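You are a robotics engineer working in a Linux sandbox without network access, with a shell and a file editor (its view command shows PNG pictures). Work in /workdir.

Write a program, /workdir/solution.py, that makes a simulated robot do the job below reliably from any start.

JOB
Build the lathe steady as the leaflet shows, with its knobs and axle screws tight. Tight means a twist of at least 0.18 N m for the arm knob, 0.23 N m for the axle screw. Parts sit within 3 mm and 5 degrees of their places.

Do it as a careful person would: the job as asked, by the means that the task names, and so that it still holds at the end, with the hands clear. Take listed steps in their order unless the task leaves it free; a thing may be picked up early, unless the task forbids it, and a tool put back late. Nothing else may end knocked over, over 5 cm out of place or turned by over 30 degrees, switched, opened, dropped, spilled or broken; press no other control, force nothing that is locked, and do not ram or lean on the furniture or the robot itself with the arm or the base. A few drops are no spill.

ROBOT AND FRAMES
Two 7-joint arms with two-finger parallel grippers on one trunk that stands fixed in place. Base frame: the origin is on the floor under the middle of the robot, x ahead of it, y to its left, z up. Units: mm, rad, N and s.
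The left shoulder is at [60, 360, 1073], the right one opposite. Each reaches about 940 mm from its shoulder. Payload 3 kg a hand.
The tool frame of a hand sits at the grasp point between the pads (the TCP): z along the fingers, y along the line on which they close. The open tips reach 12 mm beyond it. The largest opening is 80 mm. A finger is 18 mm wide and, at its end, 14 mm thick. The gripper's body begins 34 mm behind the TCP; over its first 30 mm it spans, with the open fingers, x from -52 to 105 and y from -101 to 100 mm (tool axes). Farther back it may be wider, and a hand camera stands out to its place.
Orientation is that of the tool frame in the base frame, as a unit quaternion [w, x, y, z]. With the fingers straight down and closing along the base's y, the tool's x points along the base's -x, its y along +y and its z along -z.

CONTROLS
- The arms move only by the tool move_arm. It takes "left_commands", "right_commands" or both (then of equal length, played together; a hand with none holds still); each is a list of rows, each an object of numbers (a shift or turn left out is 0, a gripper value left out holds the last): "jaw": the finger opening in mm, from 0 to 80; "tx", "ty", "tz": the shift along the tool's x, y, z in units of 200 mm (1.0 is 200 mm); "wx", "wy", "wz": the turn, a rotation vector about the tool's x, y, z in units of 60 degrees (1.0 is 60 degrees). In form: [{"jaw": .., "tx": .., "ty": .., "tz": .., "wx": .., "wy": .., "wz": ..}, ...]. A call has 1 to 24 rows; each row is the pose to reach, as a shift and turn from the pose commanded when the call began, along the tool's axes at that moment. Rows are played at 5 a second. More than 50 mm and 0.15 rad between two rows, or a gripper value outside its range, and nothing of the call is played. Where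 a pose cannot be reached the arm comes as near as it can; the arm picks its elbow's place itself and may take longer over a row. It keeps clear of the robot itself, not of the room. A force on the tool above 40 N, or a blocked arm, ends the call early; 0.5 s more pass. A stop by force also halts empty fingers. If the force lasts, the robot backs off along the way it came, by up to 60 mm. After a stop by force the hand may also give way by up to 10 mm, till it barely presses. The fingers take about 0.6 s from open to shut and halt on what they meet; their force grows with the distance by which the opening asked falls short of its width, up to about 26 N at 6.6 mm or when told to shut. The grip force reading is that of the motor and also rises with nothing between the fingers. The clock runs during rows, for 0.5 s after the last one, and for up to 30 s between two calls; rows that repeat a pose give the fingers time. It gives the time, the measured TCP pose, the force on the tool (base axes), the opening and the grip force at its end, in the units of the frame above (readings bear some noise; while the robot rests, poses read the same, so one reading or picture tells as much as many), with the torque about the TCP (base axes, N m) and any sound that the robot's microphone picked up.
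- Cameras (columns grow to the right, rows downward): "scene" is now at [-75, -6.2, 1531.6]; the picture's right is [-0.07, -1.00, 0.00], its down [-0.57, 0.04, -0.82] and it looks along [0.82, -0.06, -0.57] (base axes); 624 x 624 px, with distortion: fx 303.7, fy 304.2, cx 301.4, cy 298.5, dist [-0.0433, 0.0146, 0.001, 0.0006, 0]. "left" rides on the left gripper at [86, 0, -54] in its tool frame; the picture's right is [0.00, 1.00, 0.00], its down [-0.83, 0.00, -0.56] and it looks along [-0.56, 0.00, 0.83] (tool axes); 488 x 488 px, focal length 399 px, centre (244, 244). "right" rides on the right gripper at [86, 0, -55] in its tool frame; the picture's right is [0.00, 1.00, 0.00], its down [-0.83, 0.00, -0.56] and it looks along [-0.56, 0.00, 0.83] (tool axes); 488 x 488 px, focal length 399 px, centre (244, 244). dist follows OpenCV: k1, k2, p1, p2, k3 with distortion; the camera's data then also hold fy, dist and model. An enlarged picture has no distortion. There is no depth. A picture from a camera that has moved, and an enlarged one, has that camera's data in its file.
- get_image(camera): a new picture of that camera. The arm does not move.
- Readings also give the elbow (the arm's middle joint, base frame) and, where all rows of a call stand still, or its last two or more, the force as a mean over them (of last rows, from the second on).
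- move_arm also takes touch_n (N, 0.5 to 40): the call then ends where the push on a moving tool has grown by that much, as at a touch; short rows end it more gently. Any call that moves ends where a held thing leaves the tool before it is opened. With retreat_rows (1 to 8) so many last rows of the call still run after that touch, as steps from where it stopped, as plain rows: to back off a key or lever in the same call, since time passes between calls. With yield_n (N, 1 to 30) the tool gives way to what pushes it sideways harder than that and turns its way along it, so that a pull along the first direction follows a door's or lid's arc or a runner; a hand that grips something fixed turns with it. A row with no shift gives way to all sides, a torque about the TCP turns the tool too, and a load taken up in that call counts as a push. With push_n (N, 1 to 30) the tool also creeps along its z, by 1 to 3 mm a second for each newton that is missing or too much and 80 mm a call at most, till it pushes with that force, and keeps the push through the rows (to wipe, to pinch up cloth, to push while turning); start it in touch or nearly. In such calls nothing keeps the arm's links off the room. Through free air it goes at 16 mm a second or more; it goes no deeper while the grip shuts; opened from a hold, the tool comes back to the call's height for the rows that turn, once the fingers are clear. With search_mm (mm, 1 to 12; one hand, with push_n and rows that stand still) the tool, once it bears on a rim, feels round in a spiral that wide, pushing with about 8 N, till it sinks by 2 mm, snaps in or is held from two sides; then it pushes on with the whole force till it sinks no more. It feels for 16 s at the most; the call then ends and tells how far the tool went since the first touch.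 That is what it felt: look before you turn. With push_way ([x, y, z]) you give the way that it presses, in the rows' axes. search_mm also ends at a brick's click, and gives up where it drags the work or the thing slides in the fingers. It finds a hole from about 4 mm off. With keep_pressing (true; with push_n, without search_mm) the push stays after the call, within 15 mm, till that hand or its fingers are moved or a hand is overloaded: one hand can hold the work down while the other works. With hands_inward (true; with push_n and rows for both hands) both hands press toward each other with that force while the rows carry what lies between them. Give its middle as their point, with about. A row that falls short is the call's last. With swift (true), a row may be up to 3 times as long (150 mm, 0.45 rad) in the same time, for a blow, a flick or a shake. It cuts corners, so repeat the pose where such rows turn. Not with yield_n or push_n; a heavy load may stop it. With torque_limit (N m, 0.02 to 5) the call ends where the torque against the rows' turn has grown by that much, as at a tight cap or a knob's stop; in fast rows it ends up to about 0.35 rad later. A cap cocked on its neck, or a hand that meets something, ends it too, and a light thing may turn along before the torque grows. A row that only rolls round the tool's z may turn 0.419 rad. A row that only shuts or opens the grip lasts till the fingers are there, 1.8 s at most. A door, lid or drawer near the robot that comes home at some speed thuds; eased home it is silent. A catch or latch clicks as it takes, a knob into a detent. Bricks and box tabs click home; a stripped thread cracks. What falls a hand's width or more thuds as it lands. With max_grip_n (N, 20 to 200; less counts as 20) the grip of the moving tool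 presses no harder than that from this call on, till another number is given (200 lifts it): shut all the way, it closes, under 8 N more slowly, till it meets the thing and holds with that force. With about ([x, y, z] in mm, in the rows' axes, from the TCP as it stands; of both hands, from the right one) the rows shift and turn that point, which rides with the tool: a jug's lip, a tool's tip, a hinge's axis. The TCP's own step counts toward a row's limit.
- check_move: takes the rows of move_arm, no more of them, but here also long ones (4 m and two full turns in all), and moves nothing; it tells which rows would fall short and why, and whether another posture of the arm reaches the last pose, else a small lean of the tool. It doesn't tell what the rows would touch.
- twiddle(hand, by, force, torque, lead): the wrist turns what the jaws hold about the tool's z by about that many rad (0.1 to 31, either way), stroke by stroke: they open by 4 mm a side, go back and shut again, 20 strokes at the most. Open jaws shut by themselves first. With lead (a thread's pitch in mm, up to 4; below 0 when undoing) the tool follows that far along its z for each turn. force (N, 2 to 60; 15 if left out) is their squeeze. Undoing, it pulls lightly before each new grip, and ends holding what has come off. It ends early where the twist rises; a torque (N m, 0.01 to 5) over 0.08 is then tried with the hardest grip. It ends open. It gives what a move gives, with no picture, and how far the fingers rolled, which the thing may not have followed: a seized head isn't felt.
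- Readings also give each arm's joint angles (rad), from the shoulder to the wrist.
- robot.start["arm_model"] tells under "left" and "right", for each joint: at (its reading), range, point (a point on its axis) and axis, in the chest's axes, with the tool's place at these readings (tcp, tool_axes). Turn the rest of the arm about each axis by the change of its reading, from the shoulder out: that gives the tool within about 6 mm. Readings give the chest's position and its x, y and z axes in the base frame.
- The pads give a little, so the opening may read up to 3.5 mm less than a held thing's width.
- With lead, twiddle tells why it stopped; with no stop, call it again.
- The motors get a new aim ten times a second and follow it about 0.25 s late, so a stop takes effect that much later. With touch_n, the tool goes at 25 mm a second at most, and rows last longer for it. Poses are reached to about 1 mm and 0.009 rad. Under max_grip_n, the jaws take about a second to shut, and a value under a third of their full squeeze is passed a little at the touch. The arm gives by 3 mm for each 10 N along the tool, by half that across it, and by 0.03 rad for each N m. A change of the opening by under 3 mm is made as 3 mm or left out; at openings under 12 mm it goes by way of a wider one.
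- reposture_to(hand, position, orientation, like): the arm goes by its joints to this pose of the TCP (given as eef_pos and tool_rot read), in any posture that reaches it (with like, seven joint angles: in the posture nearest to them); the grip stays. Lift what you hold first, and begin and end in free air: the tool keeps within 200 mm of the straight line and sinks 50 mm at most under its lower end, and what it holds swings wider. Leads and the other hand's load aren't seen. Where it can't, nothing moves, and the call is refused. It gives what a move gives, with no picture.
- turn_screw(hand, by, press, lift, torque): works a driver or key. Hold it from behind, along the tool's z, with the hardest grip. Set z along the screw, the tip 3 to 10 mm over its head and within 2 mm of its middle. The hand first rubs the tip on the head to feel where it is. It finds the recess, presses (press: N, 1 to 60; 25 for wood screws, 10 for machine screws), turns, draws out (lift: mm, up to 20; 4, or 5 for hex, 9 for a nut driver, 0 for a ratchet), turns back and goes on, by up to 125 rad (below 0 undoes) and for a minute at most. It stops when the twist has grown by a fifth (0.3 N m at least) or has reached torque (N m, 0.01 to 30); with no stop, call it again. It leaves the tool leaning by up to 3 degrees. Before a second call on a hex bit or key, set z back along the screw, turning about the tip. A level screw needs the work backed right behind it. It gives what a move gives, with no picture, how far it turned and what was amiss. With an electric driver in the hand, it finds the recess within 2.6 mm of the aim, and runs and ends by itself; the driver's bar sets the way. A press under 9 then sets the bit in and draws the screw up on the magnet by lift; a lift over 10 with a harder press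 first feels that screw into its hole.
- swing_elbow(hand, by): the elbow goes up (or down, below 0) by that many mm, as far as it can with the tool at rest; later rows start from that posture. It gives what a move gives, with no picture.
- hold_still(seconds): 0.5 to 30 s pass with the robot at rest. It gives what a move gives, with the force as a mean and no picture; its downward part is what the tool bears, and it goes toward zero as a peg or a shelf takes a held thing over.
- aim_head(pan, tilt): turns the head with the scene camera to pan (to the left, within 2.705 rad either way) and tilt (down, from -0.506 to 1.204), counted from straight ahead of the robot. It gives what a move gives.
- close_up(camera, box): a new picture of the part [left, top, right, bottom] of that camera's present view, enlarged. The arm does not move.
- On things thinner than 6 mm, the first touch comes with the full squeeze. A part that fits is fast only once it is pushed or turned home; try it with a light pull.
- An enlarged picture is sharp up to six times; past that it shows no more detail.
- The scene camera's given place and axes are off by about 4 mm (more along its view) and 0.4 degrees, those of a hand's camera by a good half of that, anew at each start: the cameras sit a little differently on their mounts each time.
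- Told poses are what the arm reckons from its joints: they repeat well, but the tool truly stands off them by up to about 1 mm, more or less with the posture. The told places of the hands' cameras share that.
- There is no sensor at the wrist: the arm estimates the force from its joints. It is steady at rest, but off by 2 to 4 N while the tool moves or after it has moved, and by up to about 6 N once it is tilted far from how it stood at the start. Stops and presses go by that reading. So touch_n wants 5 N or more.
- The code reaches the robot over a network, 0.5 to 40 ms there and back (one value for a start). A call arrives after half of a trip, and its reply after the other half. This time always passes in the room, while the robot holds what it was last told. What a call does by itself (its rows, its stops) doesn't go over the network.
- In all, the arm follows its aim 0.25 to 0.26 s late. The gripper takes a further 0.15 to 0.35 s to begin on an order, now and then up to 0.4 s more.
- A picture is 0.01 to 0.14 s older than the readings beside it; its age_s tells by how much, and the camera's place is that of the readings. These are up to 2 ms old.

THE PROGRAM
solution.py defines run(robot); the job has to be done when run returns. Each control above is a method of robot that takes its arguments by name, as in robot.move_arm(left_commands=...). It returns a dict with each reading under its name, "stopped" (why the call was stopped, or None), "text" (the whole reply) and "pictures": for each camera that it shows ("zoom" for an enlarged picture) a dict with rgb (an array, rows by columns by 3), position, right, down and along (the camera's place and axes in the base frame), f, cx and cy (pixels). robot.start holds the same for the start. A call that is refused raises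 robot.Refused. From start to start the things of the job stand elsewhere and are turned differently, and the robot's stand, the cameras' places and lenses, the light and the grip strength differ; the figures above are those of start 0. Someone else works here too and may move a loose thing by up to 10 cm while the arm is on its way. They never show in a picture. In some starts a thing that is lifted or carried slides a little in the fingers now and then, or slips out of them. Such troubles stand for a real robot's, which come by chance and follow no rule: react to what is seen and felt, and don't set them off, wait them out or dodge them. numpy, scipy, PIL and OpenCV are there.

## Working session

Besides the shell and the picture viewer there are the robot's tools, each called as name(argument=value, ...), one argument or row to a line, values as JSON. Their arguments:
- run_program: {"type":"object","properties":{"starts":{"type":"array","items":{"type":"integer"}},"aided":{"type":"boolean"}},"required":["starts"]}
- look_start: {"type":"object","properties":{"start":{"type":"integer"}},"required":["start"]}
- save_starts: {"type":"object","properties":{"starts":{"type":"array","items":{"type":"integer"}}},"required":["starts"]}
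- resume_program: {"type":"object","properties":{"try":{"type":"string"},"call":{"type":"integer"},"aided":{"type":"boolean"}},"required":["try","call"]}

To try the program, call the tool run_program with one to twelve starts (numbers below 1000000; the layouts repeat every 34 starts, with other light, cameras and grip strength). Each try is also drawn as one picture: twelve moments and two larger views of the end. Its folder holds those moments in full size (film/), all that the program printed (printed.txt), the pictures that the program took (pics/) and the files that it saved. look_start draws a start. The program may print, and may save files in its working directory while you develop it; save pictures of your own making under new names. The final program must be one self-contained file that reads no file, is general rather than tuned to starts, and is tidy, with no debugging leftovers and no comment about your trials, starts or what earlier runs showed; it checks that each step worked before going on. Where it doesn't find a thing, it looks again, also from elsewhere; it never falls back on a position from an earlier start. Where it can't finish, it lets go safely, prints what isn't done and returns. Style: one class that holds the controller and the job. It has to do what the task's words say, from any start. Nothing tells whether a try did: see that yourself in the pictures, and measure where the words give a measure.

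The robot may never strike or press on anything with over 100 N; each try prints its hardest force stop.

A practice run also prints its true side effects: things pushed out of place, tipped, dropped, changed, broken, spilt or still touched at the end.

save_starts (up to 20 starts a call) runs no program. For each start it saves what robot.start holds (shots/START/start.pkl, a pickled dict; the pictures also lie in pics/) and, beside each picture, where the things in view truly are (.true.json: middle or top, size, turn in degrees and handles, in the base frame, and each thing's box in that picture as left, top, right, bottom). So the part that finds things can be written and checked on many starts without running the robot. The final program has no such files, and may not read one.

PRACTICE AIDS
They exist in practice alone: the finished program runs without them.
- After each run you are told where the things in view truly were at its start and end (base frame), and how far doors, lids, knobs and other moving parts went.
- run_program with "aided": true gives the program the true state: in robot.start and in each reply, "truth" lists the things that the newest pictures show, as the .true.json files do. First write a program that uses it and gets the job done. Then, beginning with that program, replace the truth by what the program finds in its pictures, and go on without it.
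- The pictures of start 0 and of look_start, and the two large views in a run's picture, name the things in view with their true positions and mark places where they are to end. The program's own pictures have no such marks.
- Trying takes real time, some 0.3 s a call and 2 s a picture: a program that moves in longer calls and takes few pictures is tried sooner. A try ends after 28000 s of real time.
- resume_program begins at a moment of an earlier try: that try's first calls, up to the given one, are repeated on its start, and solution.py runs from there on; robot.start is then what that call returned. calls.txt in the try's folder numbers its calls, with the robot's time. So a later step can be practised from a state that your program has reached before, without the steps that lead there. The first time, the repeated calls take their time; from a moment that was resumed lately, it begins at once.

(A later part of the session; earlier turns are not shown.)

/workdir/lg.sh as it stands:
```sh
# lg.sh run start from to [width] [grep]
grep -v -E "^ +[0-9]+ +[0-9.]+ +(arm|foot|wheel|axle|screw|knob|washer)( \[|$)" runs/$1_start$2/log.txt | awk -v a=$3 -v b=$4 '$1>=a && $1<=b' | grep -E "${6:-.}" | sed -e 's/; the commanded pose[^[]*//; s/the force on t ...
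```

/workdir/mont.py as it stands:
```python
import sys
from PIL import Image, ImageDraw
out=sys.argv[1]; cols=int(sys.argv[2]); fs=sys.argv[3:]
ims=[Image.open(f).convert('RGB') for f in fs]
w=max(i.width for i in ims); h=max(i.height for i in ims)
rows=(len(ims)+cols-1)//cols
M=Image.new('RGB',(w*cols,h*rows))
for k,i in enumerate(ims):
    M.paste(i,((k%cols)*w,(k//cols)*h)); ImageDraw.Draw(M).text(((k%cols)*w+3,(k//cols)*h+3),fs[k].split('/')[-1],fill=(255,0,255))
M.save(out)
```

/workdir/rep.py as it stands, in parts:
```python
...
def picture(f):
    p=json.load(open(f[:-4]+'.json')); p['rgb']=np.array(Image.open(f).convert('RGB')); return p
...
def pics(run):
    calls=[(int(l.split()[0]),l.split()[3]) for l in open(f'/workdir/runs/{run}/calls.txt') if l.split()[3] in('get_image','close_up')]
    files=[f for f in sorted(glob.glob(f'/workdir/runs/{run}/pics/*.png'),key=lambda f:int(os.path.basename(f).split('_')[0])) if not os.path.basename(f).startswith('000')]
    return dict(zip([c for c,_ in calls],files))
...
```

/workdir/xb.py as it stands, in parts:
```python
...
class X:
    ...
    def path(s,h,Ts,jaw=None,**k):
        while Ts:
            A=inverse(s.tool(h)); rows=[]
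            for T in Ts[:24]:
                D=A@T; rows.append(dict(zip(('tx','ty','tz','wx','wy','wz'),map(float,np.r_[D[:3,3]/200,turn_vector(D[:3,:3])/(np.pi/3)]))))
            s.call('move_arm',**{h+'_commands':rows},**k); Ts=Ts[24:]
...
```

run_program(
  starts=[18,1,11,17],
  aided=true,
)

```text
start 18: the program ran to its end; ended at 1898 s after 945 calls; force stops 0; side effects: none; picture: runs/027_start18/film.png
truly, at the start (base frame, mm): steady ring middle [755.0, -50.0, 772.0], turned -90.0 degrees; steady foot middle [852.0, 205.0, 764.0], turned 98.0 degrees; slotted arm middle [619.0, 283.0, 755.0], turned 95.0 degrees; clamp washer middle [769.0, 118.0, 753.0], turned 150.0 degrees; brass axle middle [789.0, -362.0, 764.0], turned 114.0 degrees; steady wheel middle [813.0, -459.0, 755.0], turned 106.0 degrees; slotted arm middle [695.0, 275.0, 755.0], turned -90.0 degrees; clamp washer middle [607.0, 136.0, 753.0], turned 157.0 degrees; brass axle middle [601.0, -398.0, 764.0], turned -53.0 degrees; steady wheel middle [689.0, -273.0, 758.0], turned 162.0 degrees; slotted arm middle [755.0, 275.0, 755.0], turned -90.0 degrees; clamp washer middle [919.0, 194.0, 749.0], turned 180.0 degrees; brass axle middle [619.0, -440.0, 764.0], turned 169.0 degrees; steady wheel middle [722.0, -445.0, 758.0], turned 48.0 degrees; arm knob middle [618.0, 382.0, 751.0], turned -62.0 degrees; axle screw middle [620.0, -283.0, 755.0], turned 178.0 degrees
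truly, at the end (base frame, mm): steady ring middle [714.0, -45.0, 772.0], turned -66.0 degrees; steady foot middle [665.0, 66.0, 782.0], turned -156.0 degrees; slotted arm middle [754.0, -135.0, 773.0], turned -66.0 degrees; clamp washer middle [780.0, 27.0, 783.0], turned 118.0 degrees; steady wheel middle [678.0, -52.0, 793.0], turned -112.0 degrees; slotted arm middle [771.0, 14.0, 773.0], turned 54.0 degrees; clamp washer middle [761.0, -152.0, 783.0], turned -142.0 degrees; steady wheel middle [745.0, -23.0, 793.0], turned -172.0 degrees; slotted arm middle [633.0, -47.0, 773.0], turned 174.0 degrees; clamp washer middle [616.0, -46.0, 783.0], turned 48.0 degrees; steady wheel middle [736.0, -94.0, 793.0], turned 16.0 degrees; arm knob middle [780.0, 27.0, 799.0], turned -90.0 degrees; axle screw middle [736.0, -94.0, 789.0], turned -137.0 degrees; arm knob middle [761.0, -152.0, 799.0], turned -157.0 degrees; axle screw middle [677.0, -52.0, 789.0], turned -143.0 degrees; arm knob middle [616.0, -46.0, 799.0], turned -154.0 degrees
Setback: the foot is not where it was
Setback: the arm did not come away
Setback: the arm is not in the fingers
The lathe steady is built.

start 1: the program ran to its end; ended at 1337 s after 699 calls; force stops 0; side effects: none; picture: runs/027_start1/film.png
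truly, at the start (base frame, mm): steady ring middle [755.0, -50.0, 772.0], turned -90.0 degrees; steady foot middle [710.0, 378.0, 755.0], turned 11.0 degrees; slotted arm middle [635.0, 275.0, 755.0], turned -90.0 degrees; clamp washer middle [759.0, 165.0, 753.0], turned 8.0 degrees; brass axle middle [666.0, -480.0, 755.0], turned -147.0 degrees; steady wheel middle [635.0, -272.0, 758.0], turned -90.0 degrees; slotted arm middle [695.0, 275.0, 755.0], turned -90.0 degrees; clamp washer middle [842.0, 168.0, 753.0], turned 168.0 degrees; brass axle middle [747.0, -384.0, 764.0], turned 92.0 degrees; steady wheel middle [750.0, -501.0, 749.0], turned -83.0 degrees; slotted arm middle [755.0, 275.0, 755.0], turned -90.0 degrees; clamp washer middle [602.0, 87.0, 753.0], turned 57.0 degrees; brass axle middle [678.0, -304.0, 757.0], turned 0.0 degrees; steady wheel middle [919.0, -468.0, 749.0], turned 79.0 degrees; arm knob middle [872.0, 277.0, 760.0], turned -20.0 degrees; axle screw middle [798.0, -371.0, 755.0], turned -63.0 degrees
truly, at the end (base frame, mm): steady ring middle [711.0, -45.0, 772.0], turned -68.0 degrees; steady foot middle [665.0, 68.0, 782.0], turned 22.0 degrees; slotted arm middle [748.0, -136.0, 773.0], turned -68.0 degrees; clamp washer middle [779.0, 26.0, 783.0], turned 25.0 degrees; steady wheel middle [741.0, -23.0, 793.0], turned -108.0 degrees; slotted arm middle [629.0, -44.0, 773.0], turned 172.0 degrees; clamp washer middle [613.0, -42.0, 783.0], turned 89.0 degrees; steady wheel middle [733.0, -94.0, 793.0], turned -41.0 degrees; slotted arm middle [769.0, 12.0, 773.0], turned 52.0 degrees; clamp washer middle [755.0, -152.0, 783.0], turned -16.0 degrees; brass axle middle [674.0, -51.0, 788.0], turned -8.0 degrees; steady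 wheel middle [919.0, -468.0, 749.0], turned 79.0 degrees; arm knob middle [612.0, -42.0, 799.0], turned 146.0 degrees; axle screw middle [799.0, -371.0, 755.0], turned -63.0 degrees; arm knob middle [779.0, 26.0, 799.0], turned -101.0 degrees; axle screw middle [613.0, -454.0, 751.0], turned -137.0 degrees
Setback: no wheel can be taken as it lies
Setback: no wheel can be taken as it lies
Setback: no wheel can be taken as it lies
Setback: no wheel can be taken as it lies
Setback: no wheel can be taken as it lies
Setback: no wheel can be taken as it lies
Giving up: too many setbacks
Not done: wheel 3 is not mounted; screw 1 is not mounted; screw 2 is not mounted; screw 3 is not mounted

start 11: the program ran to its end; ended at 1363 s after 656 calls; force stops 0; side effects: none; picture: runs/027_start11/film.png
truly, at the start (base frame, mm): steady ring middle [755.0, -101.0, 772.0], turned -90.0 degrees; steady foot middle [678.0, 322.0, 755.0], turned 4.0 degrees; slotted arm middle [635.0, 225.0, 755.0], turned -90.0 degrees; clamp washer middle [879.0, 92.0, 753.0], turned -86.0 degrees; brass axle middle [733.0, -499.0, 764.0], turned -165.0 degrees; steady wheel middle [659.0, -541.0, 749.0], turned 168.0 degrees; slotted arm middle [695.0, 225.0, 755.0], turned -90.0 degrees; clamp washer middle [685.0, 74.0, 753.0], turned -122.0 degrees; brass axle middle [704.0, -355.0, 764.0], turned -148.0 degrees; steady wheel middle [653.0, -336.0, 758.0], turned 42.0 degrees; slotted arm middle [755.0, 225.0, 755.0], turned -90.0 degrees; clamp washer middle [595.0, -75.0, 751.0], turned 113.0 degrees; brass axle middle [843.0, -516.0, 755.0], turned 66.0 degrees; steady wheel middle [620.0, -422.0, 758.0], turned -178.0 degrees; arm knob middle [823.0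, 312.0, 753.0], turned -12.0 degrees; axle screw middle [665.0, -435.0, 755.0], turned -60.0 degrees
truly, at the end (base frame, mm): steady ring middle [718.0, -112.0, 772.0], turned -69.0 degrees; steady foot middle [675.0, 2.0, 782.0], turned 21.0 degrees; slotted arm middle [777.0, -56.0, 773.0], turned 51.0 degrees; brass axle middle [733.0, -499.0, 764.0], turned -165.0 degrees; steady wheel middle [659.0, -541.0, 749.0], turned 168.0 degrees; slotted arm middle [753.0, -204.0, 773.0], turned -69.0 degrees; clamp washer middle [759.0, -220.0, 783.0], turned -174.0 degrees; brass axle middle [704.0, -355.0, 764.0], turned -148.0 degrees; steady wheel middle [653.0, -336.0, 758.0], turned 42.0 degrees; slotted arm middle [636.0, -109.0, 773.0], turned 171.0 degrees; clamp washer middle [788.0, -42.0, 783.0], turned -177.0 degrees; brass axle middle [843.0, -516.0, 755.0], turned 66.0 degrees; steady wheel middle [613.0, -580.0, 749.0], turned 175.0 degrees; arm knob middle [759.0, -221.0, 799.0], turned -35.0 degrees; axle screw middle [666.0, -435.0, 755.0], turned -60.0 degrees; arm knob middle [620.0, -106.0, 799.0], turned -34.0 degrees
Setback: the knob is not where it was
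Setback: the knob is not where it was
Setback: the knob is not where it was
Setback: the knob is not where it was
Setback: the knob is not where it was
Setback: the knob is not where it was
Giving up: too many setbacks
Not done: knob 2 is not mounted; axle 1 is not mounted; axle 2 is not mounted; axle 3 is not mounted; wheel 1 is not mounted; wheel 2 is not mounted; wheel 3 is not mounted; screw 1 is not mounted; screw 2 is not mounted; screw 3 is not mounted

start 17: the program ran to its end; ended at 2000 s after 986 calls; force stops 1, the hardest at 40 N; side effects: none; picture: runs/027_start17/film.png
truly, at the start (base frame, mm): steady ring middle [755.0, -100.0, 772.0], turned -90.0 degrees; steady foot middle [754.0, 197.0, 764.0], turned -74.0 degrees; slotted arm middle [635.0, 225.0, 755.0], turned -90.0 degrees; clamp washer middle [707.0, 66.0, 753.0], turned -151.0 degrees; brass axle middle [667.0, -527.0, 755.0], turned -37.0 degrees; steady wheel middle [613.0, -355.0, 758.0], turned 22.0 degrees; slotted arm middle [695.0, 225.0, 755.0], turned -90.0 degrees; clamp washer middle [595.0, 71.0, 751.0], turned 59.0 degrees; steady wheel middle [705.0, -322.0, 758.0], turned -90.0 degrees; slotted arm middle [659.0, 336.0, 746.0], turned -170.0 degrees; clamp washer middle [593.0, -94.0, 750.0], turned 69.0 degrees; brass axle middle [661.0, -417.0, 764.0], turned 65.0 degrees; steady wheel middle [863.0, -472.0, 758.0], turned 19.0 degrees; arm knob middle [815.0, 337.0, 751.0], turned -144.0 degrees; axle screw middle [816.0, -455.0, 755.0], turned -125.0 degrees; arm knob middle [873.0, 347.0, 751.0], turned 166.0 degrees
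truly, at the end (base frame, mm): steady ring middle [720.0, -121.0, 772.0], turned -63.0 degrees; steady foot middle [665.0, -13.0, 782.0], turned 27.0 degrees; slotted arm middle [766.0, -210.0, 773.0], turned -63.0 degrees; steady wheel middle [749.0, -96.0, 793.0], turned 81.0 degrees; slotted arm middle [640.0, -128.0, 773.0], turned 177.0 degrees; steady wheel middle [745.0, -170.0, 793.0], turned -71.0 degrees; slotted arm middle [774.0, -58.0, 773.0], turned 57.0 degrees; clamp washer middle [773.0, -225.0, 783.0], turned -11.0 degrees; steady wheel middle [686.0, -131.0, 793.0], turned 91.0 degrees; arm knob middle [622.0, -127.0, 799.0], turned 153.0 degrees; arm knob middle [782.0, -45.0, 799.0], turned 146.0 degrees; axle screw middle [745.0, -170.0, 789.0], turned -131.0 degrees; arm knob middle [773.0, -225.0, 799.0], turned -160.0 degrees; tee handle hex key middle [864.0, -390.0, 810.0], turned -90.0 degrees
Setback: the hand was caught as it drew back
Setback: the washer would not go on its seat
Setback: the knob is not where it was
The lathe steady is built.
```

```bash
cd /workdir && for s in 18 1 11 17; do echo "== $s"; grep -E "!!|END|REFUSED" runs/027_start$s/log.txt | cut -c1-200; done
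```

```text
== 18
  73  141.7   !! pick RuntimeError('the foot is not where it was')
 124  222.2   !! pick RuntimeError('the arm did not come away')
 129  235.6   !! set_down RuntimeError('the arm is not in the fingers')
 945 1897.5 END undone [] real 2829 cpu 211
== 1
 616 1158.8   !! plan RuntimeError('no wheel can be taken as it lies')
 632 1187.8   !! plan RuntimeError('no wheel can be taken as it lies')
 648 1220.7   !! plan RuntimeError('no wheel can be taken as it lies')
 664 1254.9   !! plan RuntimeError('no wheel can be taken as it lies')
 680 1288.4   !! plan RuntimeError('no wheel can be taken as it lies')
 696 1322.5   !! plan RuntimeError('no wheel can be taken as it lies')
 699 1337.3 END undone ['wheel 3 is not mounted', 'screw 1 is not mounted', 'screw 2 is not mounted', 'screw 3 is not mounted'] real 1933 cpu 129
== 11
 426  830.5   !! pick RuntimeError('the knob is not where it was')
 471  927.1   !! pick RuntimeError('the knob is not where it was')
 495  991.7   !! pick RuntimeError('the knob is not where it was')
 530 1086.4   !! pick RuntimeError('the knob is not where it was')
 554 1157.2   !! pick RuntimeError('the knob is not where it was')
 654 1357.2   !! pick RuntimeError('the knob is not where it was')
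 656 1362.7 END undone ['knob 2 is not mounted', 'axle 1 is not mounted', 'axle 2 is not mounted', 'axle 3 is not mounted', 'wheel 1 is not mounted', 'wheel 2 is not mounted', 'wheel 3 is not mounted'
== 17
 120  233.6   !! mount RuntimeError('the hand was caught as it drew back')
 235  442.3   !! mount RuntimeError('the washer would not go on its seat')
 314  571.2   !! pick RuntimeError('the knob is not where it was')
 986 1999.9 END undone [] real 2929 cpu 149
```

View /workdir/runs/027_start18/film.png

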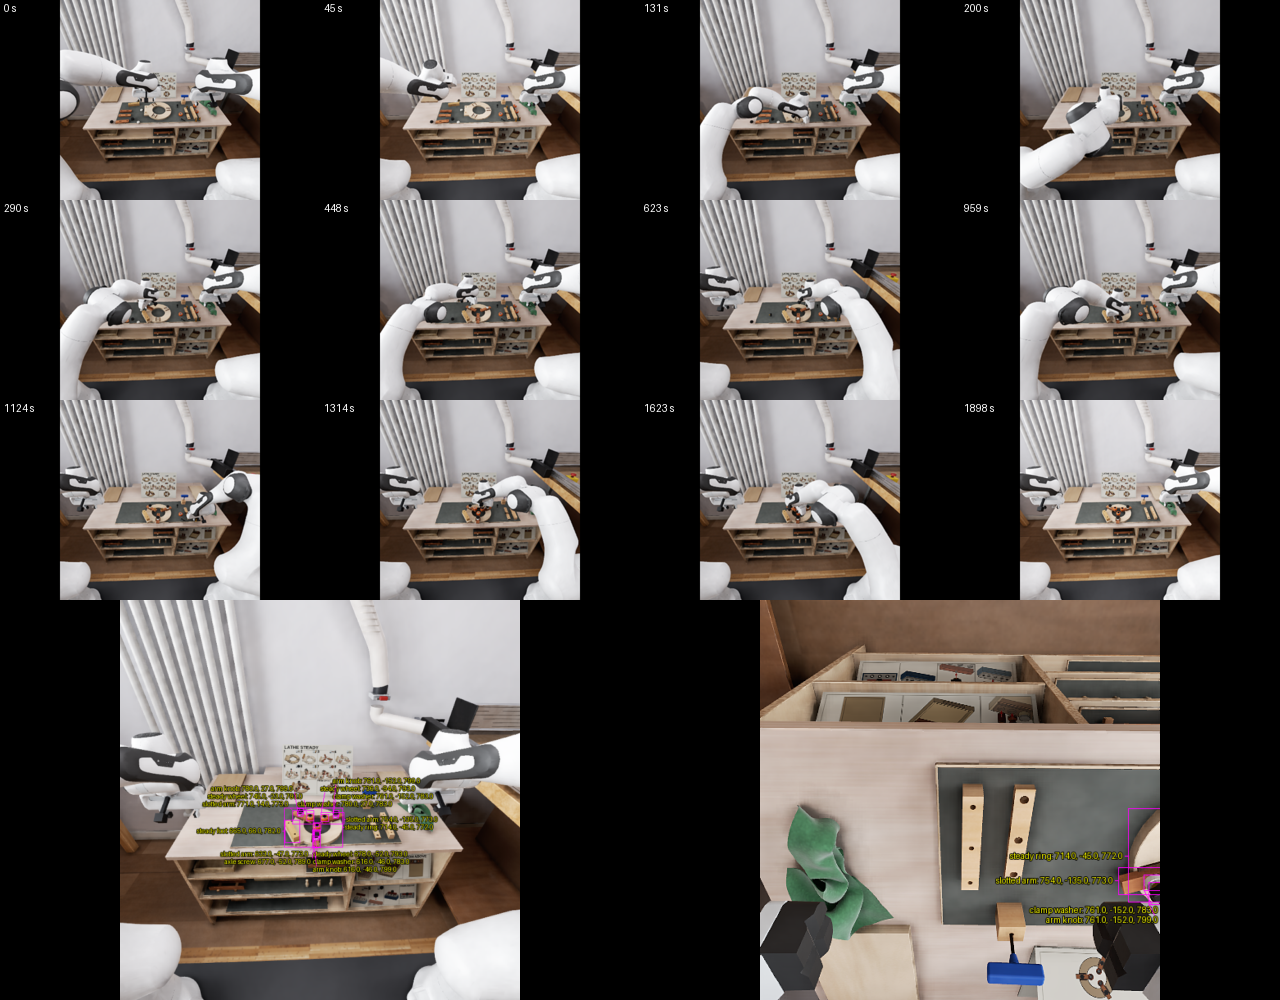

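```bash
cd /workdir && ./lg.sh 027 11 0 60 230 | tail -32; echo ......; ./lg.sh 027 11 415 500 230
```

```text
 0 0.0 >get_bearings
 0 0.0 >seek_ring
 4 9.4 >calibrate right
 10 24.9 >calibrate left
 49 65.9 fit get_bearings d [-0.21 1.37 -0. ] r [0. 0. 0.1] match 0.88/2646
 49 65.9 fit fit_key d [0.56 0.55 0.33] r [ 1.3 -1.3 0.3] match 0.91/348
 49 65.9 fit fit_key d [0.17 0.04 0.33] r [ 0. -0.2 0. ] match 0.90/351
 49 65.9 stock: ring [ 755. -113.9 749.4] tilt0.0>0 yaw-90.2 key [ 865. -389.6 752.1] tilt2.0>-140 yaw90.2 missing {}
 49 65.9 >add foot
 49 65.9 <plan_clearing PLAN idx None cost 5.0 | washer [597.8 -74.9 748.4] tilt38.4>-179 yaw-179.1 m0.93 | pick left [589.3 -74.9 757.3] yaw-179 lean47>0 g(-9, 0)[ 1.2 0. 12.2] open38 | put left [635.7 44.2 764.6] yaw-59 lean9>12
 54 109.7 seen washer [597.6 -75.7 748.4] tilt38.3>179 yaw-175.5 m0.92 d [-0.23 -0.8 -0.04]
 57 114.9 lower left off [ 0.32 0.11 -0.02] rot 0.4 F [1.2, 2.3, 1.9] str 576
 58 116.0 shut 24.9
 59 118.1 <pick True 
......
 417 801.4 shut 27.1
 418 802.3 * {'torque_limit': 0.18} [ 758.9 -220.5 807.9] yaw154 lean0>111 F [-0.4, -0.3, 3.1] Tz -0.02 w 27.1 row 2: the torque grew by the amount asked
 419 814.0 * twiddle {'by': 0.8, 'torque': 0.3, 'lead': 1.0} [ 758.6 -220.9 807.9] yaw145 lean0>109 F [2.4, -0.6, 0.7] Tz -0.16 w 42.2 the twist at the wrist rose to the torque asked for ['fingers rolled: 0.017', 'strokes: 2']
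 422 817.1 fit sight_ring d [ 0.46 -0.33 -0.01] r [-0.4] match 0.74/833 of 73 73 73 45 44
 422 817.1 fit seat_in d [-0.03 -0.04 -0. ] r [0. 0. 0.] match 0.52/244
 422 817.1 arm0 True at [-0.56 0.13] yaw 0.4 hole [-0.55 -0.22] 0.79/364 0.82/203 0.60/200 0.54/208
 422 817.1 TRUE ring d [-0.13 -0.75] arm r87.0 a120.7 z24; arm r85.9 a0.5 z24; arm r87.6 a-120.1 z24; knob r104.0 a0.2 z50; knob r103.9 a-120.2 z50;
 422 817.1 fit see_seated d [-0.07 -0.22 -0.48] r [34.5] match 0.92/94 of 26 19 31 42 91 92
 422 817.1 >add knob
 422 817.1 <plan PLAN idx None cost 14.8 | knob [918.9 310.1 740.4] tilt0.0>31 yaw67.7 m0.94 | pick left [917.3 309.9 759.1] yaw-172 lean26>7 g(-27, 0)[ 1.6 0. 18.6] open40 | put left [614.2 93.7 768.9] yaw-90 lean27>89 g(-27, 0)[
 426 830.5 seen knob [919.7 307.9 740.4] tilt4.0>33 yaw76.6 m0.00 d [ 1.46 -1.76 -0.09]
 426 830.5 !! pick RuntimeError('the knob is not where it was')
 426 830.5 >regroup
 450 854.5 fit regroup d [-0.58 -0.35 0. ] r [-0. -0. -0.] match 0.88/4377
 450 854.5 stock: ring [ 721.9 -123.3 749.3] tilt0.0>67 yaw-69.6 key [ 865. -389.6 752.1] tilt2.0>-140 yaw90.2 missing {}
 450 854.5 >add knob
 450 854.5 <plan PLAN idx None cost 26.3 | knob [ 637.2 -419.5 764.5] tilt90.0>0 yaw-89.7 m0.37 | pick right [ 652.2 -418.4 780.1] yaw94 lean33>-118 g(28, -20)[-12.6 -9.2 15. ] open40 | put right [ 615.9 -322.7 777. ] yaw-55 lean2
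 452 888.5 seen knob [ 632.6 -421.9 765.5] tilt92.3>2 yaw-90.1 m0.00 d [-4.6 -1.91 0.55]
 452 888.5 <pick False 
 452 888.5 <plan PLAN idx None cost 26.4 | knob [ 630.4 -425. 764.4] tilt90.0>0 yaw-90.2 m0.37 | pick right [ 645.7 -421.4 778.2] yaw109 lean28>-111 g(21, -20)[-13.1 -5.7 15.3] open39 | put right [ 618.6 -328.6 776.7] yaw-45 lean3
 454 894.1 seen knob [ 631.7 -423.5 763.9] tilt88.5>0 yaw-88.3 m0.34 d [ 1.33 1.35 -0.2 ]
 454 894.1 <pick False 
 454 894.1 <plan_clearing PLAN idx None cost 16.1 | wheel [ 620.6 -421.7 749.6] tilt1.5>79 yaw-7.4 m0.81 | pick right [ 612.1 -422.1 771.6] yaw-6 lean12>118 g(7, -10)[-8.5 -2. 22. ] open56 | put right [ 604.2 -579.5 765. ] yaw-14 
 454 894.1 <plan PLAN idx None cost 16.1 | wheel [ 620.6 -421.7 749.6] tilt1.5>79 yaw-7.4 m0.81 | pick right [ 612.1 -422.1 771.6] yaw-6 lean12>118 g(7, -10)[-8.5 -2. 22. ] open56 | put right [ 604.2 -579.5 765. ] yaw-14 lean13>10
 456 902.1 seen wheel [ 619.8 -422.3 749. ] tilt0.0>171 yaw-9.7 m0.96 d [-0.87 -0.74 -0.52]
 460 908.4 lower right off [-0.14 0.17 -0.43] rot 0.4 F [1.3, -3.1, 1.8] str 504
 461 910.3 shut 36.7
 462 912.4 <pick True 
 464 914.2 fit see_held d [-1.13 0.14 0.68] r [-2.1 -1.3 1.2] match 0.94/162 of 
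 467 919.3 lower right off [-0.08 -0.02 -0.13] rot 0.3 F [2.4, -1.0, 1.2] str 541
 469 922.8 <plan PLAN idx None cost 14.2 | knob [ 644.9 -433. 764.4] tilt90.0>85 yaw175.4 m0.37 | pick right [ 646.1 -415.4 772.4] yaw84 lean36>-92 g(54, 30)[-7. 4. 17.7] open47 | put right [ 605.9 -583.8 776.1] yaw29 lean54>29 g(
 471 927.1 seen knob [ 643.6 -401.5 768.4] tilt90.0>-90 yaw179.6 m0.10 d [-2.31 9.51 4.05]
 471 927.1 !! pick RuntimeError('the knob is not where it was')
 471 927.1 >regroup
 492 956.4 fit regroup d [ 0.29 -0.1 0. ] r [-0. -0. 0.] match 0.88/3907
 492 956.4 stock: ring [ 722.2 -123.4 749.3] tilt0.0>80 yaw-69.6 key [ 865. -389.6 752.1] tilt2.0>-140 yaw90.2 missing {}
 492 956.4 >add knob
 492 956.4 <plan PLAN idx None cost 17.1 | knob [ 743.7 -427. 763.6] tilt90.0>88 yaw178.7 m0.31 | pick right [ 743. -411.7 773.4] yaw86 lean36>-82 g(54, 30)[-8.5 4.9 15.2] open43 | put right [ 604.3 -584.6 773.7] yaw29 lean54>29 g
 495 991.7 seen knob [ 745.8 -400.7 768.4] tilt90.0>-90 yaw179.4 m0.04 d [1.77 4.23 4.8 ]
 495 991.7 !! pick RuntimeError('the knob is not where it was')
 495 991.7 >regroup
```

```bash
cd /workdir && ./lg.sh 027 11 0 660 330 'knob' | head -40; ls runs/027_start11/f0426* runs/027_start11/f04*; grep -n "^knob\|    knob" runs/027_start11/log.txt | cut -c1-200
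```

```text
 264 498.4 >add knob
 264 498.4 <plan PLAN idx 2 cost 7.8 | knob [840.4 200.3 749.4] tilt0.0>-127 yaw52.6 m0.90 | pick left [840.4 200.3 768.4] yaw-7 lean0>52 g(0, 0)[ 0. 0. 19.] open44 | put left [ 618.8 -106.1 807.4] yaw-68 lean0>-148 g(0, 0)[ 0. 0. 19.] open44 
 266 502.6 seen knob [841.4 199.6 749.4] tilt0.0>159 yaw52.6 m0.84 d [ 1.02 -0.76 0. ]
 281 525.8 TRUE ring d [1.02 0.87] arm r85.6 a121.0 z24; arm r87.2 a-0.0 z24; arm r87.4 a-119.5 z24; knob r104.7 a-119.8 z55;
 281 525.8 >tighten_knob 2
 284 533.2 TRUE ring d [0.41 1.42] arm r85.6 a121.0 z24; arm r87.2 a-0.0 z24; arm r87.4 a-119.5 z24; knob r104.7 a-119.8 z55;
 333 639.7 TRUE ring d [0.25 1.05] arm r86.2 a120.3 z24; arm r86.9 a0.2 z24; arm r87.4 a-119.4 z24; knob r103.7 a-119.7 z50;
 333 639.7 >add knob
 333 639.7 <plan PLAN idx None cost 7.3 | knob [821. 303.2 746.4] tilt53.0>78 yaw121.5 m0.93 | pick left [823.6 316.1 761.7] yaw-101 lean8>-98 g(-45, 30)[ 3.7 -2.1 19.7] open47 | put left [614.3 116. 770. ] yaw-90 lean45>89 g(-45, 30)[ 3.7 -2.1 19.7] open47 
 335 645.6 seen knob [820.6 301.5 746.4] tilt53.0>77 yaw121.8 m0.94 d [-0.3 -1.67 -0.04]
 348 667.0 <plan PLAN idx 0 cost 2.3 | knob [614.1 120. 749.5] tilt0.2>106 yaw-60.1 m0.93 | pick right [614.1 120. 768.5] yaw59 lean0>-73 g(0, 0)[ 0. 0. 19.] open44 | put right [ 757.4 -221.2 807.4] yaw50 lean0>-125 g(0, 0)[ 0. 0. 19.] open44 
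 351 674.9 seen knob [614.4 122.4 749.4] tilt0.0>95 yaw-60.1 m0.74 d [ 0.34 2.38 -0.02]
 366 696.4 TRUE ring d [-0.8 -0.7] arm r86.2 a120.0 z24; arm r87.2 a0.6 z24; arm r87.5 a-119.7 z24; knob r104.3 a0.5 z56; knob r103.8 a-119.9 z50;
 366 696.4 >tighten_knob 0
 368 703.6 TRUE ring d [-0.58 -0.05] arm r86.2 a119.9 z24; arm r87.2 a0.4 z24; arm r87.5 a-119.8 z24; knob r104.3 a0.3 z56; knob r103.8 a-120.1 z50;
 422 817.1 TRUE ring d [-0.13 -0.75] arm r87.0 a120.7 z24; arm r85.9 a0.5 z24; arm r87.6 a-120.1 z24; knob r104.0 a0.2 z50; knob r103.9 a-120.2 z50;
 422 817.1 >add knob
 422 817.1 <plan PLAN idx None cost 14.8 | knob [918.9 310.1 740.4] tilt0.0>31 yaw67.7 m0.94 | pick left [917.3 309.9 759.1] yaw-172 lean26>7 g(-27, 0)[ 1.6 0. 18.6] open40 | put left [614.2 93.7 768.9] yaw-90 lean27>89 g(-27, 0)[ 1.6 0. 18.6] open44 
 426 830.5 seen knob [919.7 307.9 740.4] tilt4.0>33 yaw76.6 m0.00 d [ 1.46 -1.76 -0.09]
 426 830.5 !! pick RuntimeError('the knob is not where it was')
 450 854.5 >add knob
 450 854.5 <plan PLAN idx None cost 26.3 | knob [ 637.2 -419.5 764.5] tilt90.0>0 yaw-89.7 m0.37 | pick right [ 652.2 -418.4 780.1] yaw94 lean33>-118 g(28, -20)[-12.6 -9.2 15. ] open40 | put right [ 615.9 -322.7 777. ] yaw-55 lean22>-172 g(28, -20)[-12.6 -9.2 15. ] open40 
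 452 888.5 seen knob [ 632.6 -421.9 765.5] tilt92.3>2 yaw-90.1 m0.00 d [-4.6 -1.91 0.55]
 452 888.5 <plan PLAN idx None cost 26.4 | knob [ 630.4 -425. 764.4] tilt90.0>0 yaw-90.2 m0.37 | pick right [ 645.7 -421.4 778.2] yaw109 lean28>-111 g(21, -20)[-13.1 -5.7 15.3] open39 | put right [ 618.6 -328.6 776.7] yaw-45 lean31>172 g(21, -20)[-13.1 -5.7 15.3] open43 
 454 894.1 seen knob [ 631.7 -423.5 763.9] tilt88.5>0 yaw-88.3 m0.34 d [ 1.33 1.35 -0.2 ]
 469 922.8 <plan PLAN idx None cost 14.2 | knob [ 644.9 -433. 764.4] tilt90.0>85 yaw175.4 m0.37 | pick right [ 646.1 -415.4 772.4] yaw84 lean36>-92 g(54, 30)[-7. 4. 17.7] open47 | put right [ 605.9 -583.8 776.1] yaw29 lean54>29 g(54, 30)[-7. 4. 17.7] open47 
 471 927.1 seen knob [ 643.6 -401.5 768.4] tilt90.0>-90 yaw179.6 m0.10 d [-2.31 9.51 4.05]
 471 927.1 !! pick RuntimeError('the knob is not where it was')
 492 956.4 >add knob
 492 956.4 <plan PLAN idx None cost 17.1 | knob [ 743.7 -427. 763.6] tilt90.0>88 yaw178.7 m0.31 | pick right [ 743. -411.7 773.4] yaw86 lean36>-82 g(54, 30)[-8.5 4.9 15.2] open43 | put right [ 604.3 -584.6 773.7] yaw29 lean54>29 g(54, 30)[-8.5 4.9 15.2] open47 
 495 991.7 seen knob [ 745.8 -400.7 768.4] tilt90.0>-90 yaw179.4 m0.04 d [1.77 4.23 4.8 ]
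 495 991.7 !! pick RuntimeError('the knob is not where it was')
 517 1023.6 >add knob
 517 1023.6 <plan PLAN idx None cost 25.9 | knob [ 753. -420.4 765. ] tilt90.0>178 yaw-91.3 m0.35 | pick right [ 738.4 -414. 777.7] yaw102 lean29>-59 g(28, 10)[-12.8 5.8 14.7] open42 | put right [ 699.7 -307.9 776. ] yaw94 lean24>150 g(28, 10)[-12.8 5.8 14.7] open42 (3s)
 519 1057.5 seen knob [ 722.7 -421.2 764.2] tilt88.0>-1 yaw-89.9 m0.00 d [-8.32 -1.33 -0.48]
 519 1057.5 <plan PLAN idx None cost 15.5 | knob [ 732.6 -418.4 756.5] tilt53.0>-18 yaw-2.7 m0.35 | pick right [ 743.5 -414.5 773.2] yaw-95 lean21>84 g(21, 0)[-6.6 8.3 17.4] open42 | put right [ 687.7 -304.7 773.1] yaw14 lean22>-166 g(21, 0)[-6.6 8.3 17.4] open46 (3s)
 525 1072.2 seen knob [ 731.8 -416.1 756.5] tilt55.5>-11 yaw-11.9 m0.00 d [-0.25 3.27 -0.39]
 525 1072.2 <plan PLAN idx None cost 21.5 | knob [ 725.2 -418.6 764.5] tilt90.0>-1 yaw88.2 m0.35 | pick right [ 732.8 -410.7 777.7] yaw130 lean7>130 g(-7, 0)[-9.5 12.1 7.3] open40 | put right [ 607.4 -265.3 764.8] yaw119 lean44>-51 g(-7, 0)[-9.5 12.1 7.3] open44 (4s)
 530 1086.4 seen knob [ 725.9 -422.4 763.5] tilt90.4>-1 yaw89.3 m0.00 d [ 0.74 -3.69 -1.11]
 530 1086.4 !! pick RuntimeError('the knob is not where it was')
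runs/027_start11/f0422_see_seated.jpg
runs/027_start11/f0422_sight_ring.jpg
runs/027_start11/f0426_pick.jpg
runs/027_start11/f0426_pick.jpg
runs/027_start11/f0452_pick.jpg
runs/027_start11/f0454_pick.jpg
runs/027_start11/f0456_pick.jpg
runs/027_start11/f0464_see_held.jpg
runs/027_start11/f0471_pick.jpg
runs/027_start11/f0495_pick.jpg
14:  49   65.9      knob [919 310 751] t0 m0.94; [823 312 753] t52 m0.93; [840 200 760] t0 m0.90;
288: 450  854.5      knob [ 648 -419  765] t90 m0.37;
316: 492  956.4      knob [ 744 -416  764] t89 m0.31;
331: 517 1023.6      knob [ 742 -420  765] t89 m0.35;
352: 551 1116.7      knob [ 751 -484  764] t90 m0.34;
366: 580 1189.7      knob
375: 616 1256.3      knob
383: 652 1323.1      knob [ 671 -139  773] t52 m0.33;
```

```bash
cd /workdir && python3 mont.py pics/m.png 3 runs/027_start11/f0426_pick.jpg runs/027_start17/f0314_pick.jpg runs/027_start18/f0073_pick.jpg; ./lg.sh 027 17 310 335 250; ./lg.sh 027 18 68 135 250
```

```text
 311 563.6 fit sight_ring d [ 0.41 -0.15 0.02] r [0.] match 0.79/810 of 78 78 56 47 41
 311 563.6 fit seat_in d [ 0.01 -0.05 0. ] r [-0. -0. 0.] match 0.83/215
 311 563.6 arm2 True at [-1.27 -0.08] yaw 0.8 hole [-1.27 -0.67] 0.82/384 0.89/213 0.64/207 0.64/228
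 311 563.6 TRUE ring d [-0.55 -0.15] arm r87.7 a0.1 z24; arm r85.8 a-120.0 z24; arm r87.9 a120.2 z24;
 311 563.6 fit see_seated d [-0.13 0.3 0.05] r [-1.3] match 0.86/91 of 
 311 563.6 >add knob
 311 563.6 <plan PLAN idx 2 cost 2.4 | knob [814.6 336.8 739.4] tilt0.0>80 yaw155.5 m0.97 | pick left [814.6 336.8 758.4] yaw-84 lean0>-99 g(0, 0)[ 0. 0. 19.] open44 | put left [ 620.4 -124.9 807.1] yaw-62 lean0>71 g(0, 0)[ 0. 0. 19.] open44 
 314 571.2 seen knob [815.3 330.4 740.4] tilt1.9>161 yaw159.0 m0.00 d [ 0.34 -6.25 0.97]
 314 571.2 !! pick RuntimeError('the knob is not where it was')
 314 571.2 >regroup
 71 137.8 fit sight_ring d [-0.49 -0.88 0.02] r [-0.4] match 0.74/510 of 68 68 50 73 47
 71 137.8 <plan PLAN idx 0 cost 10.5 | foot [851.1 205.5 749.2] tilt0.0>-169 yaw-82.2 m0.98 | pick left [848.4 225.3 773.2] yaw-82 lean0>10 g(0, 0)[-20. 0. 24.] open44 | put left [642.8 59.2 791.3] yaw25 lean0>-83 g(0, 0)[-20. 0. 24.] open44 
 73 141.7 seen foot [852.2 204.4 749.1] tilt0.6>69 yaw-82.1 m0.00 d [ 1.12 -0.9 -0.1 ]
 73 141.7 !! pick RuntimeError('the foot is not where it was')
 73 141.7 >regroup
 90 154.6 * swing_elbow {'by': 300} [ 636.5 403.3 1112.5] yaw179 lean34>0 F [-0.5, -1.4, 1.0] Tz 0.1 w 80.0 None ['left hand out of reach, approached as far as the arm can: row 1']
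 98 168.1 fit regroup d [ 0.31 -0.51 -0. ] r [-0. 0. -0.3] match 0.88/2920
 98 168.1 stock: ring [719.3 -53.3 749.3] tilt0.0>65 yaw-64.6 key [ 865.6 -339.2 751. ] tilt2.4>-123 yaw90.2 missing {}
 98 168.1 >add foot
 98 168.1 <plan PLAN idx 0 cost 6.1 | foot [819.9 130.4 749.3] tilt0.0>-171 yaw-84.4 m0.98 | pick left [818. 150.3 770.3] yaw-84 lean0>8 g(0, 0)[-20. 0. 21.] open44 | put left [643.8 59.1 788.3] yaw25 lean0>-114 g(0, 0)[-20. 0. 21.] open44 
 102 183.7 seen foot [820.4 130.2 749.3] tilt0.0>92 yaw-84.3 m1.00 d [ 0.43 -0.23 0. ]
 105 188.9 lower left off [ 0.02 0.42 -0.35] rot 0.3 F [-0.7, -0.1, 0.8] str 705
 106 190.7 shut 27.8
 107 192.8 <pick True 
 107 192.8 >mount 0
 109 197.0 fit see_held d [-0.15 0. 0.19] r [ 0.1 -0.6 0. ] match 0.95/221 of 
 110 197.0 fit sight_ring d [ 0.15 -0.38 0.01] r [0.1] match 0.85/184 of 
 110 197.0 fit seat_in d [-0.26 -0.04 -0. ] r [-0. -0. 0.] match 0.88/80
 113 204.5 lower left off [-0.29 0.01 -0.11] rot 0.2 F [-2.1, 0.1, 1.3] str 575
 113 204.5 <insert True 
 116 208.0 fit sight_ring d [-0.6 0.13 -0.04] r [0.2] match 0.82/616 of 
 116 208.0 fit seat_in d [-0.17 -0.06 -0. ] r [-0. -0. -0.] match 0.99/210
 116 208.0 fit see_seated d [ 0.15 0.07 -0.08] r [0.] match 0.97/279 of 
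 116 208.0 >add arm
 116 208.0 <plan PLAN idx 1 cost 6.0 | arm [755.1 275.4 749.2] tilt0.0>-96 yaw-90.0 m0.93 | pick left [755.1 275.4 765.9] yaw-89 lean0>83 g(0, 0)[ 0. 0. 16.7] open44 | put left [767.9 18.3 784. ] yaw55 lean0>-68 g(0, 0)[ 0. 0. 16.7] open44 
 117 210.0 * swing_elbow {'by': 300} [643.3 58.6 843.1] yaw25 lean0>-176 F [-2.0, -1.0, 0.2] Tz -0.05 w 43.7 None ['left hand out of reach, approached as far as the arm can: row 1']
 119 214.1 seen arm [755.1 275. 749.3] tilt0.0>88 yaw-90.0 m0.99 d [ 0.04 -0.34 0.01]
 122 219.2 lower left off [ 0.59 -0.04 0.14] rot 0.2 F [-1.9, -0.6, 1.5] str 620
 123 220.5 shut 27.4
 124 222.2 * {} [754.9 274.7 820.3] yaw-90 lean0>0 F [-1.3, -0.1, -0.6] Tz -0.18 w 0.0 row 8: the held thing left the tool
 124 222.2 !! pick RuntimeError('the arm did not come away')
 124 222.2 >regroup
 127 230.7 * reposture_to {'position': [500.0, 420.0, 1040.0], 'orientation': [0.0, 0.0, 1.0, 0.0], 'like': [0.454, 0.168, 0.122, 1.922, -0.024, 1.052, 0.585]} [ 500.4 420.6 1039.9] yaw0 lean0>-90 F [-0.7, -0.2, 1.0] Tz 0.02 w 0.0 None 
 129 235.6 !! set_down RuntimeError('the arm is not in the fingers')
 129 235.6 >regroup
```

View /workdir/pics/m.png

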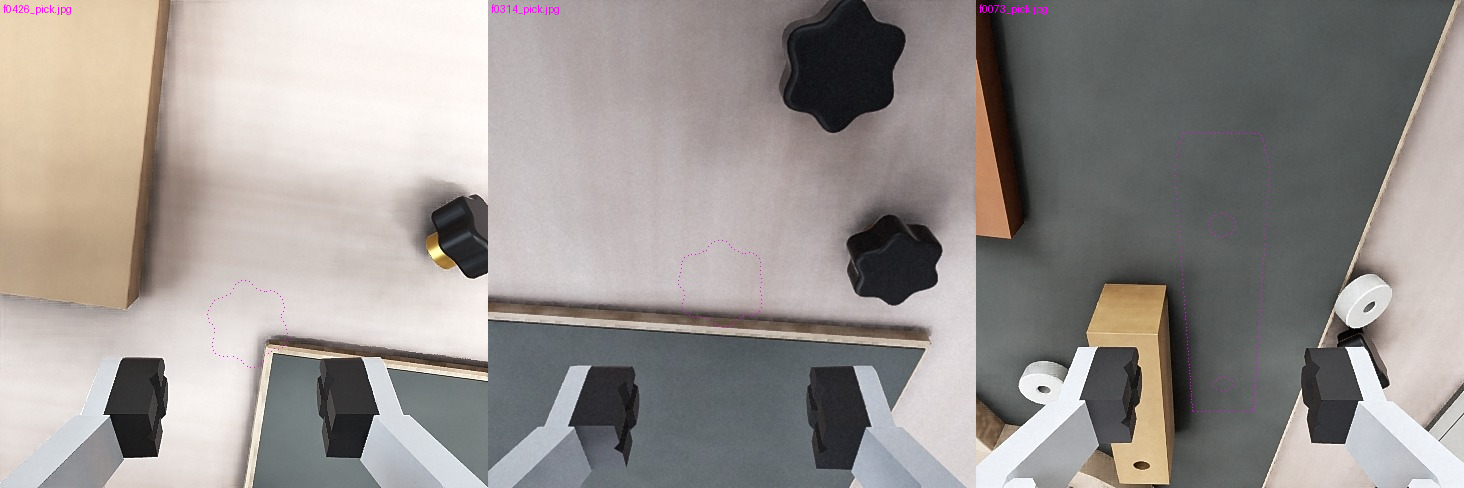

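```bash
cd /workdir && cat > /tmp/k2.py <<'E'
exec(open('/workdir/rep.py').read())
P=pics('027_start11')
cs=[c for c in P if 426<c<=450 or 554<c<=652]
for c in cs:
    p=picture(P[c]); print(c,os.path.basename(P[c]),np.round(p['position']),end=' | ')
fs=[P[c] for c in P if 426<c<=450]
os.system('python3 mont.py pics/m.png 6 '+' '.join(fs[:12]))
E
python3 /tmp/k2.py; cat mont.py
```

```text
429 477_zoom.png [ 675.  -37. 1209.] | 430 478_zoom.png [ 675.  -37. 1209.] | 431 479_zoom.png [ 675.  -37. 1209.] | 432 480_zoom.png [ 675.  -37. 1208.] | 434 482_zoom.png [ 675.  160. 1209.] | 435 483_zoom.png [ 675.  160. 1209.] | 436 484_zoom.png [ 675.  160. 1209.] | 437 485_zoom.png [ 675.  160. 1209.] | 439 487_zoom.png [ 675.  354. 1209.] | 440 488_zoom.png [ 675.  354. 1209.] | 441 489_zoom.png [ 675.  354. 1209.] | 442 490_zoom.png [ 675.  354. 1209.] | 447 495_zoom.png [ 672. -233. 1213.] | 448 496_zoom.png [ 672. -233. 1213.] | 449 497_zoom.png [ 672. -233. 1213.] | 450 498_zoom.png [ 672. -233. 1213.] | 559 612_zoom.png [ 674.  -34. 1209.] | 560 613_zoom.png [ 674.  -34. 1209.] | 561 614_zoom.png [ 674.  -34. 1209.] | 562 615_zoom.png [ 674.  -34. 1209.] | 567 621_zoom.png [ 672. -621. 1212.] | 568 622_zoom.png [ 672. -621. 1212.] | 569 623_zoom.png [ 672. -621. 1212.] | 570 624_zoom.png [ 672. -621. 1212.] | 572 626_zoom.png [ 674. -427. 1212.] | 573 627_zoom.png [ 674. -427. 1212.] | 574 628_zoom.png [ 674. -427. 1212.] | 575 629_zoom.png [ 674. -427. 1212.] | 577 631_zoom.png [ 673. -232. 1211.] | 578 632_zoom.png [ 673. -232. 1211.] | 579 633_zoom.png [ 673. -232. 1211.] | 580 634_zoom.png [ 673. -232. 1211.] | 585 639_zoom.png [ 675.  -35. 1209.] | 586 640_zoom.png [ 675.  -35. 1209.] | 587 641_zoom.png [ 675.  -35. 1209.] | 588 642_zoom.png [ 675.  -35. 1209.] | 590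 644_zoom.png [ 676.  159. 1209.] | 591 645_zoom.png [ 676.  159. 1209.] | 592 646_zoom.png [ 676.  159. 1209.] | 593 647_zoom.png [ 676.  159. 1209.] | 595 649_zoom.png [ 674.  354. 1208.] | 596 650_zoom.png [ 674.  354. 1208.] | 597 651_zoom.png [ 674.  354. 1208.] | 598 652_zoom.png [ 674.  354. 1208.] | 603 658_zoom.png [ 673. -621. 1212.] | 604 659_zoom.png [ 673. -621. 1212.] | 605 660_zoom.png [ 673. -621. 1213.] | 606 661_zoom.png [ 673. -621. 1213.] | 608 663_zoom.png [ 674. -426. 1212.] | 609 664_zoom.png [ 674. -426. 1212.] | 610 665_zoom.png [ 675. -426. 1212.] | 611 666_zoom.png [ 675. -426. 1212.] | 613 668_zoom.png [ 674. -232. 1212.] | 614 669_zoom.png [ 674. -232. 1212.] | 615 670_zoom.png [ 674. -232. 1212.] | 616 671_zoom.png [ 674. -232. 1212.] | 621 676_zoom.png [ 604.   60. 1208.] | 622 677_zoom.png [ 604.   60. 1208.] | 623 678_zoom.png [ 604.   60. 1208.] | 624 679_zoom.png [ 604.   60. 1208.] | 626 681_zoom.png [ 605.  254. 1210.] | 627 682_zoom.png [ 605.  254. 1210.] | 628 683_zoom.png [ 605.  254. 1210.] | 629 684_zoom.png [ 605.  254. 1210.] | 631 686_zoom.png [ 605.  449. 1209.] | 632 687_zoom.png [ 605.  449. 1209.] | 633 688_zoom.png [ 605.  449. 1209.] | 634 689_zoom.png [ 605.  449. 1209.] | 639 695_zoom.png [ 603. -526. 1212.] | 640 696_zoom.png [ 603. -526. 1212.] | 641 697_zoom.png [ 603. -526. 1212.] | 642 698_zoom.png [ 603. -526. 1212.] | 644 700_zoom.png [ 603. -332. 1213.] | 645 701_zoom.png [ 603. -332. 1213.] | 646 702_zoom.png [ 603. -332. 1213.] | 647 703_zoom.png [ 603. -332. 1213.] | 649 705_zoom.png [ 603. -138. 1213.] | 650 706_zoom.png [ 603. -138. 1213.] | 651 707_zoom.png [ 603. -138. 1213.] | 652 708_zoom.png [ 603. -138. 1213.] | import sys
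from PIL import Image, ImageDraw
out=sys.argv[1]; cols=int(sys.argv[2]); fs=sys.argv[3:]
ims=[Image.open(f).convert('RGB') for f in fs]
w=max(i.width for i in ims); h=max(i.height for i in ims)
rows=(len(ims)+cols-1)//cols
M=Image.new('RGB',(w*cols,h*rows))
for k,i in enumerate(ims):
    M.paste(i,((k%cols)*w,(k//cols)*h)); ImageDraw.Draw(M).text(((k%cols)*w+3,(k//cols)*h+3),fs[k].split('/')[-1],fill=(255,0,255))
M.save(out)
```

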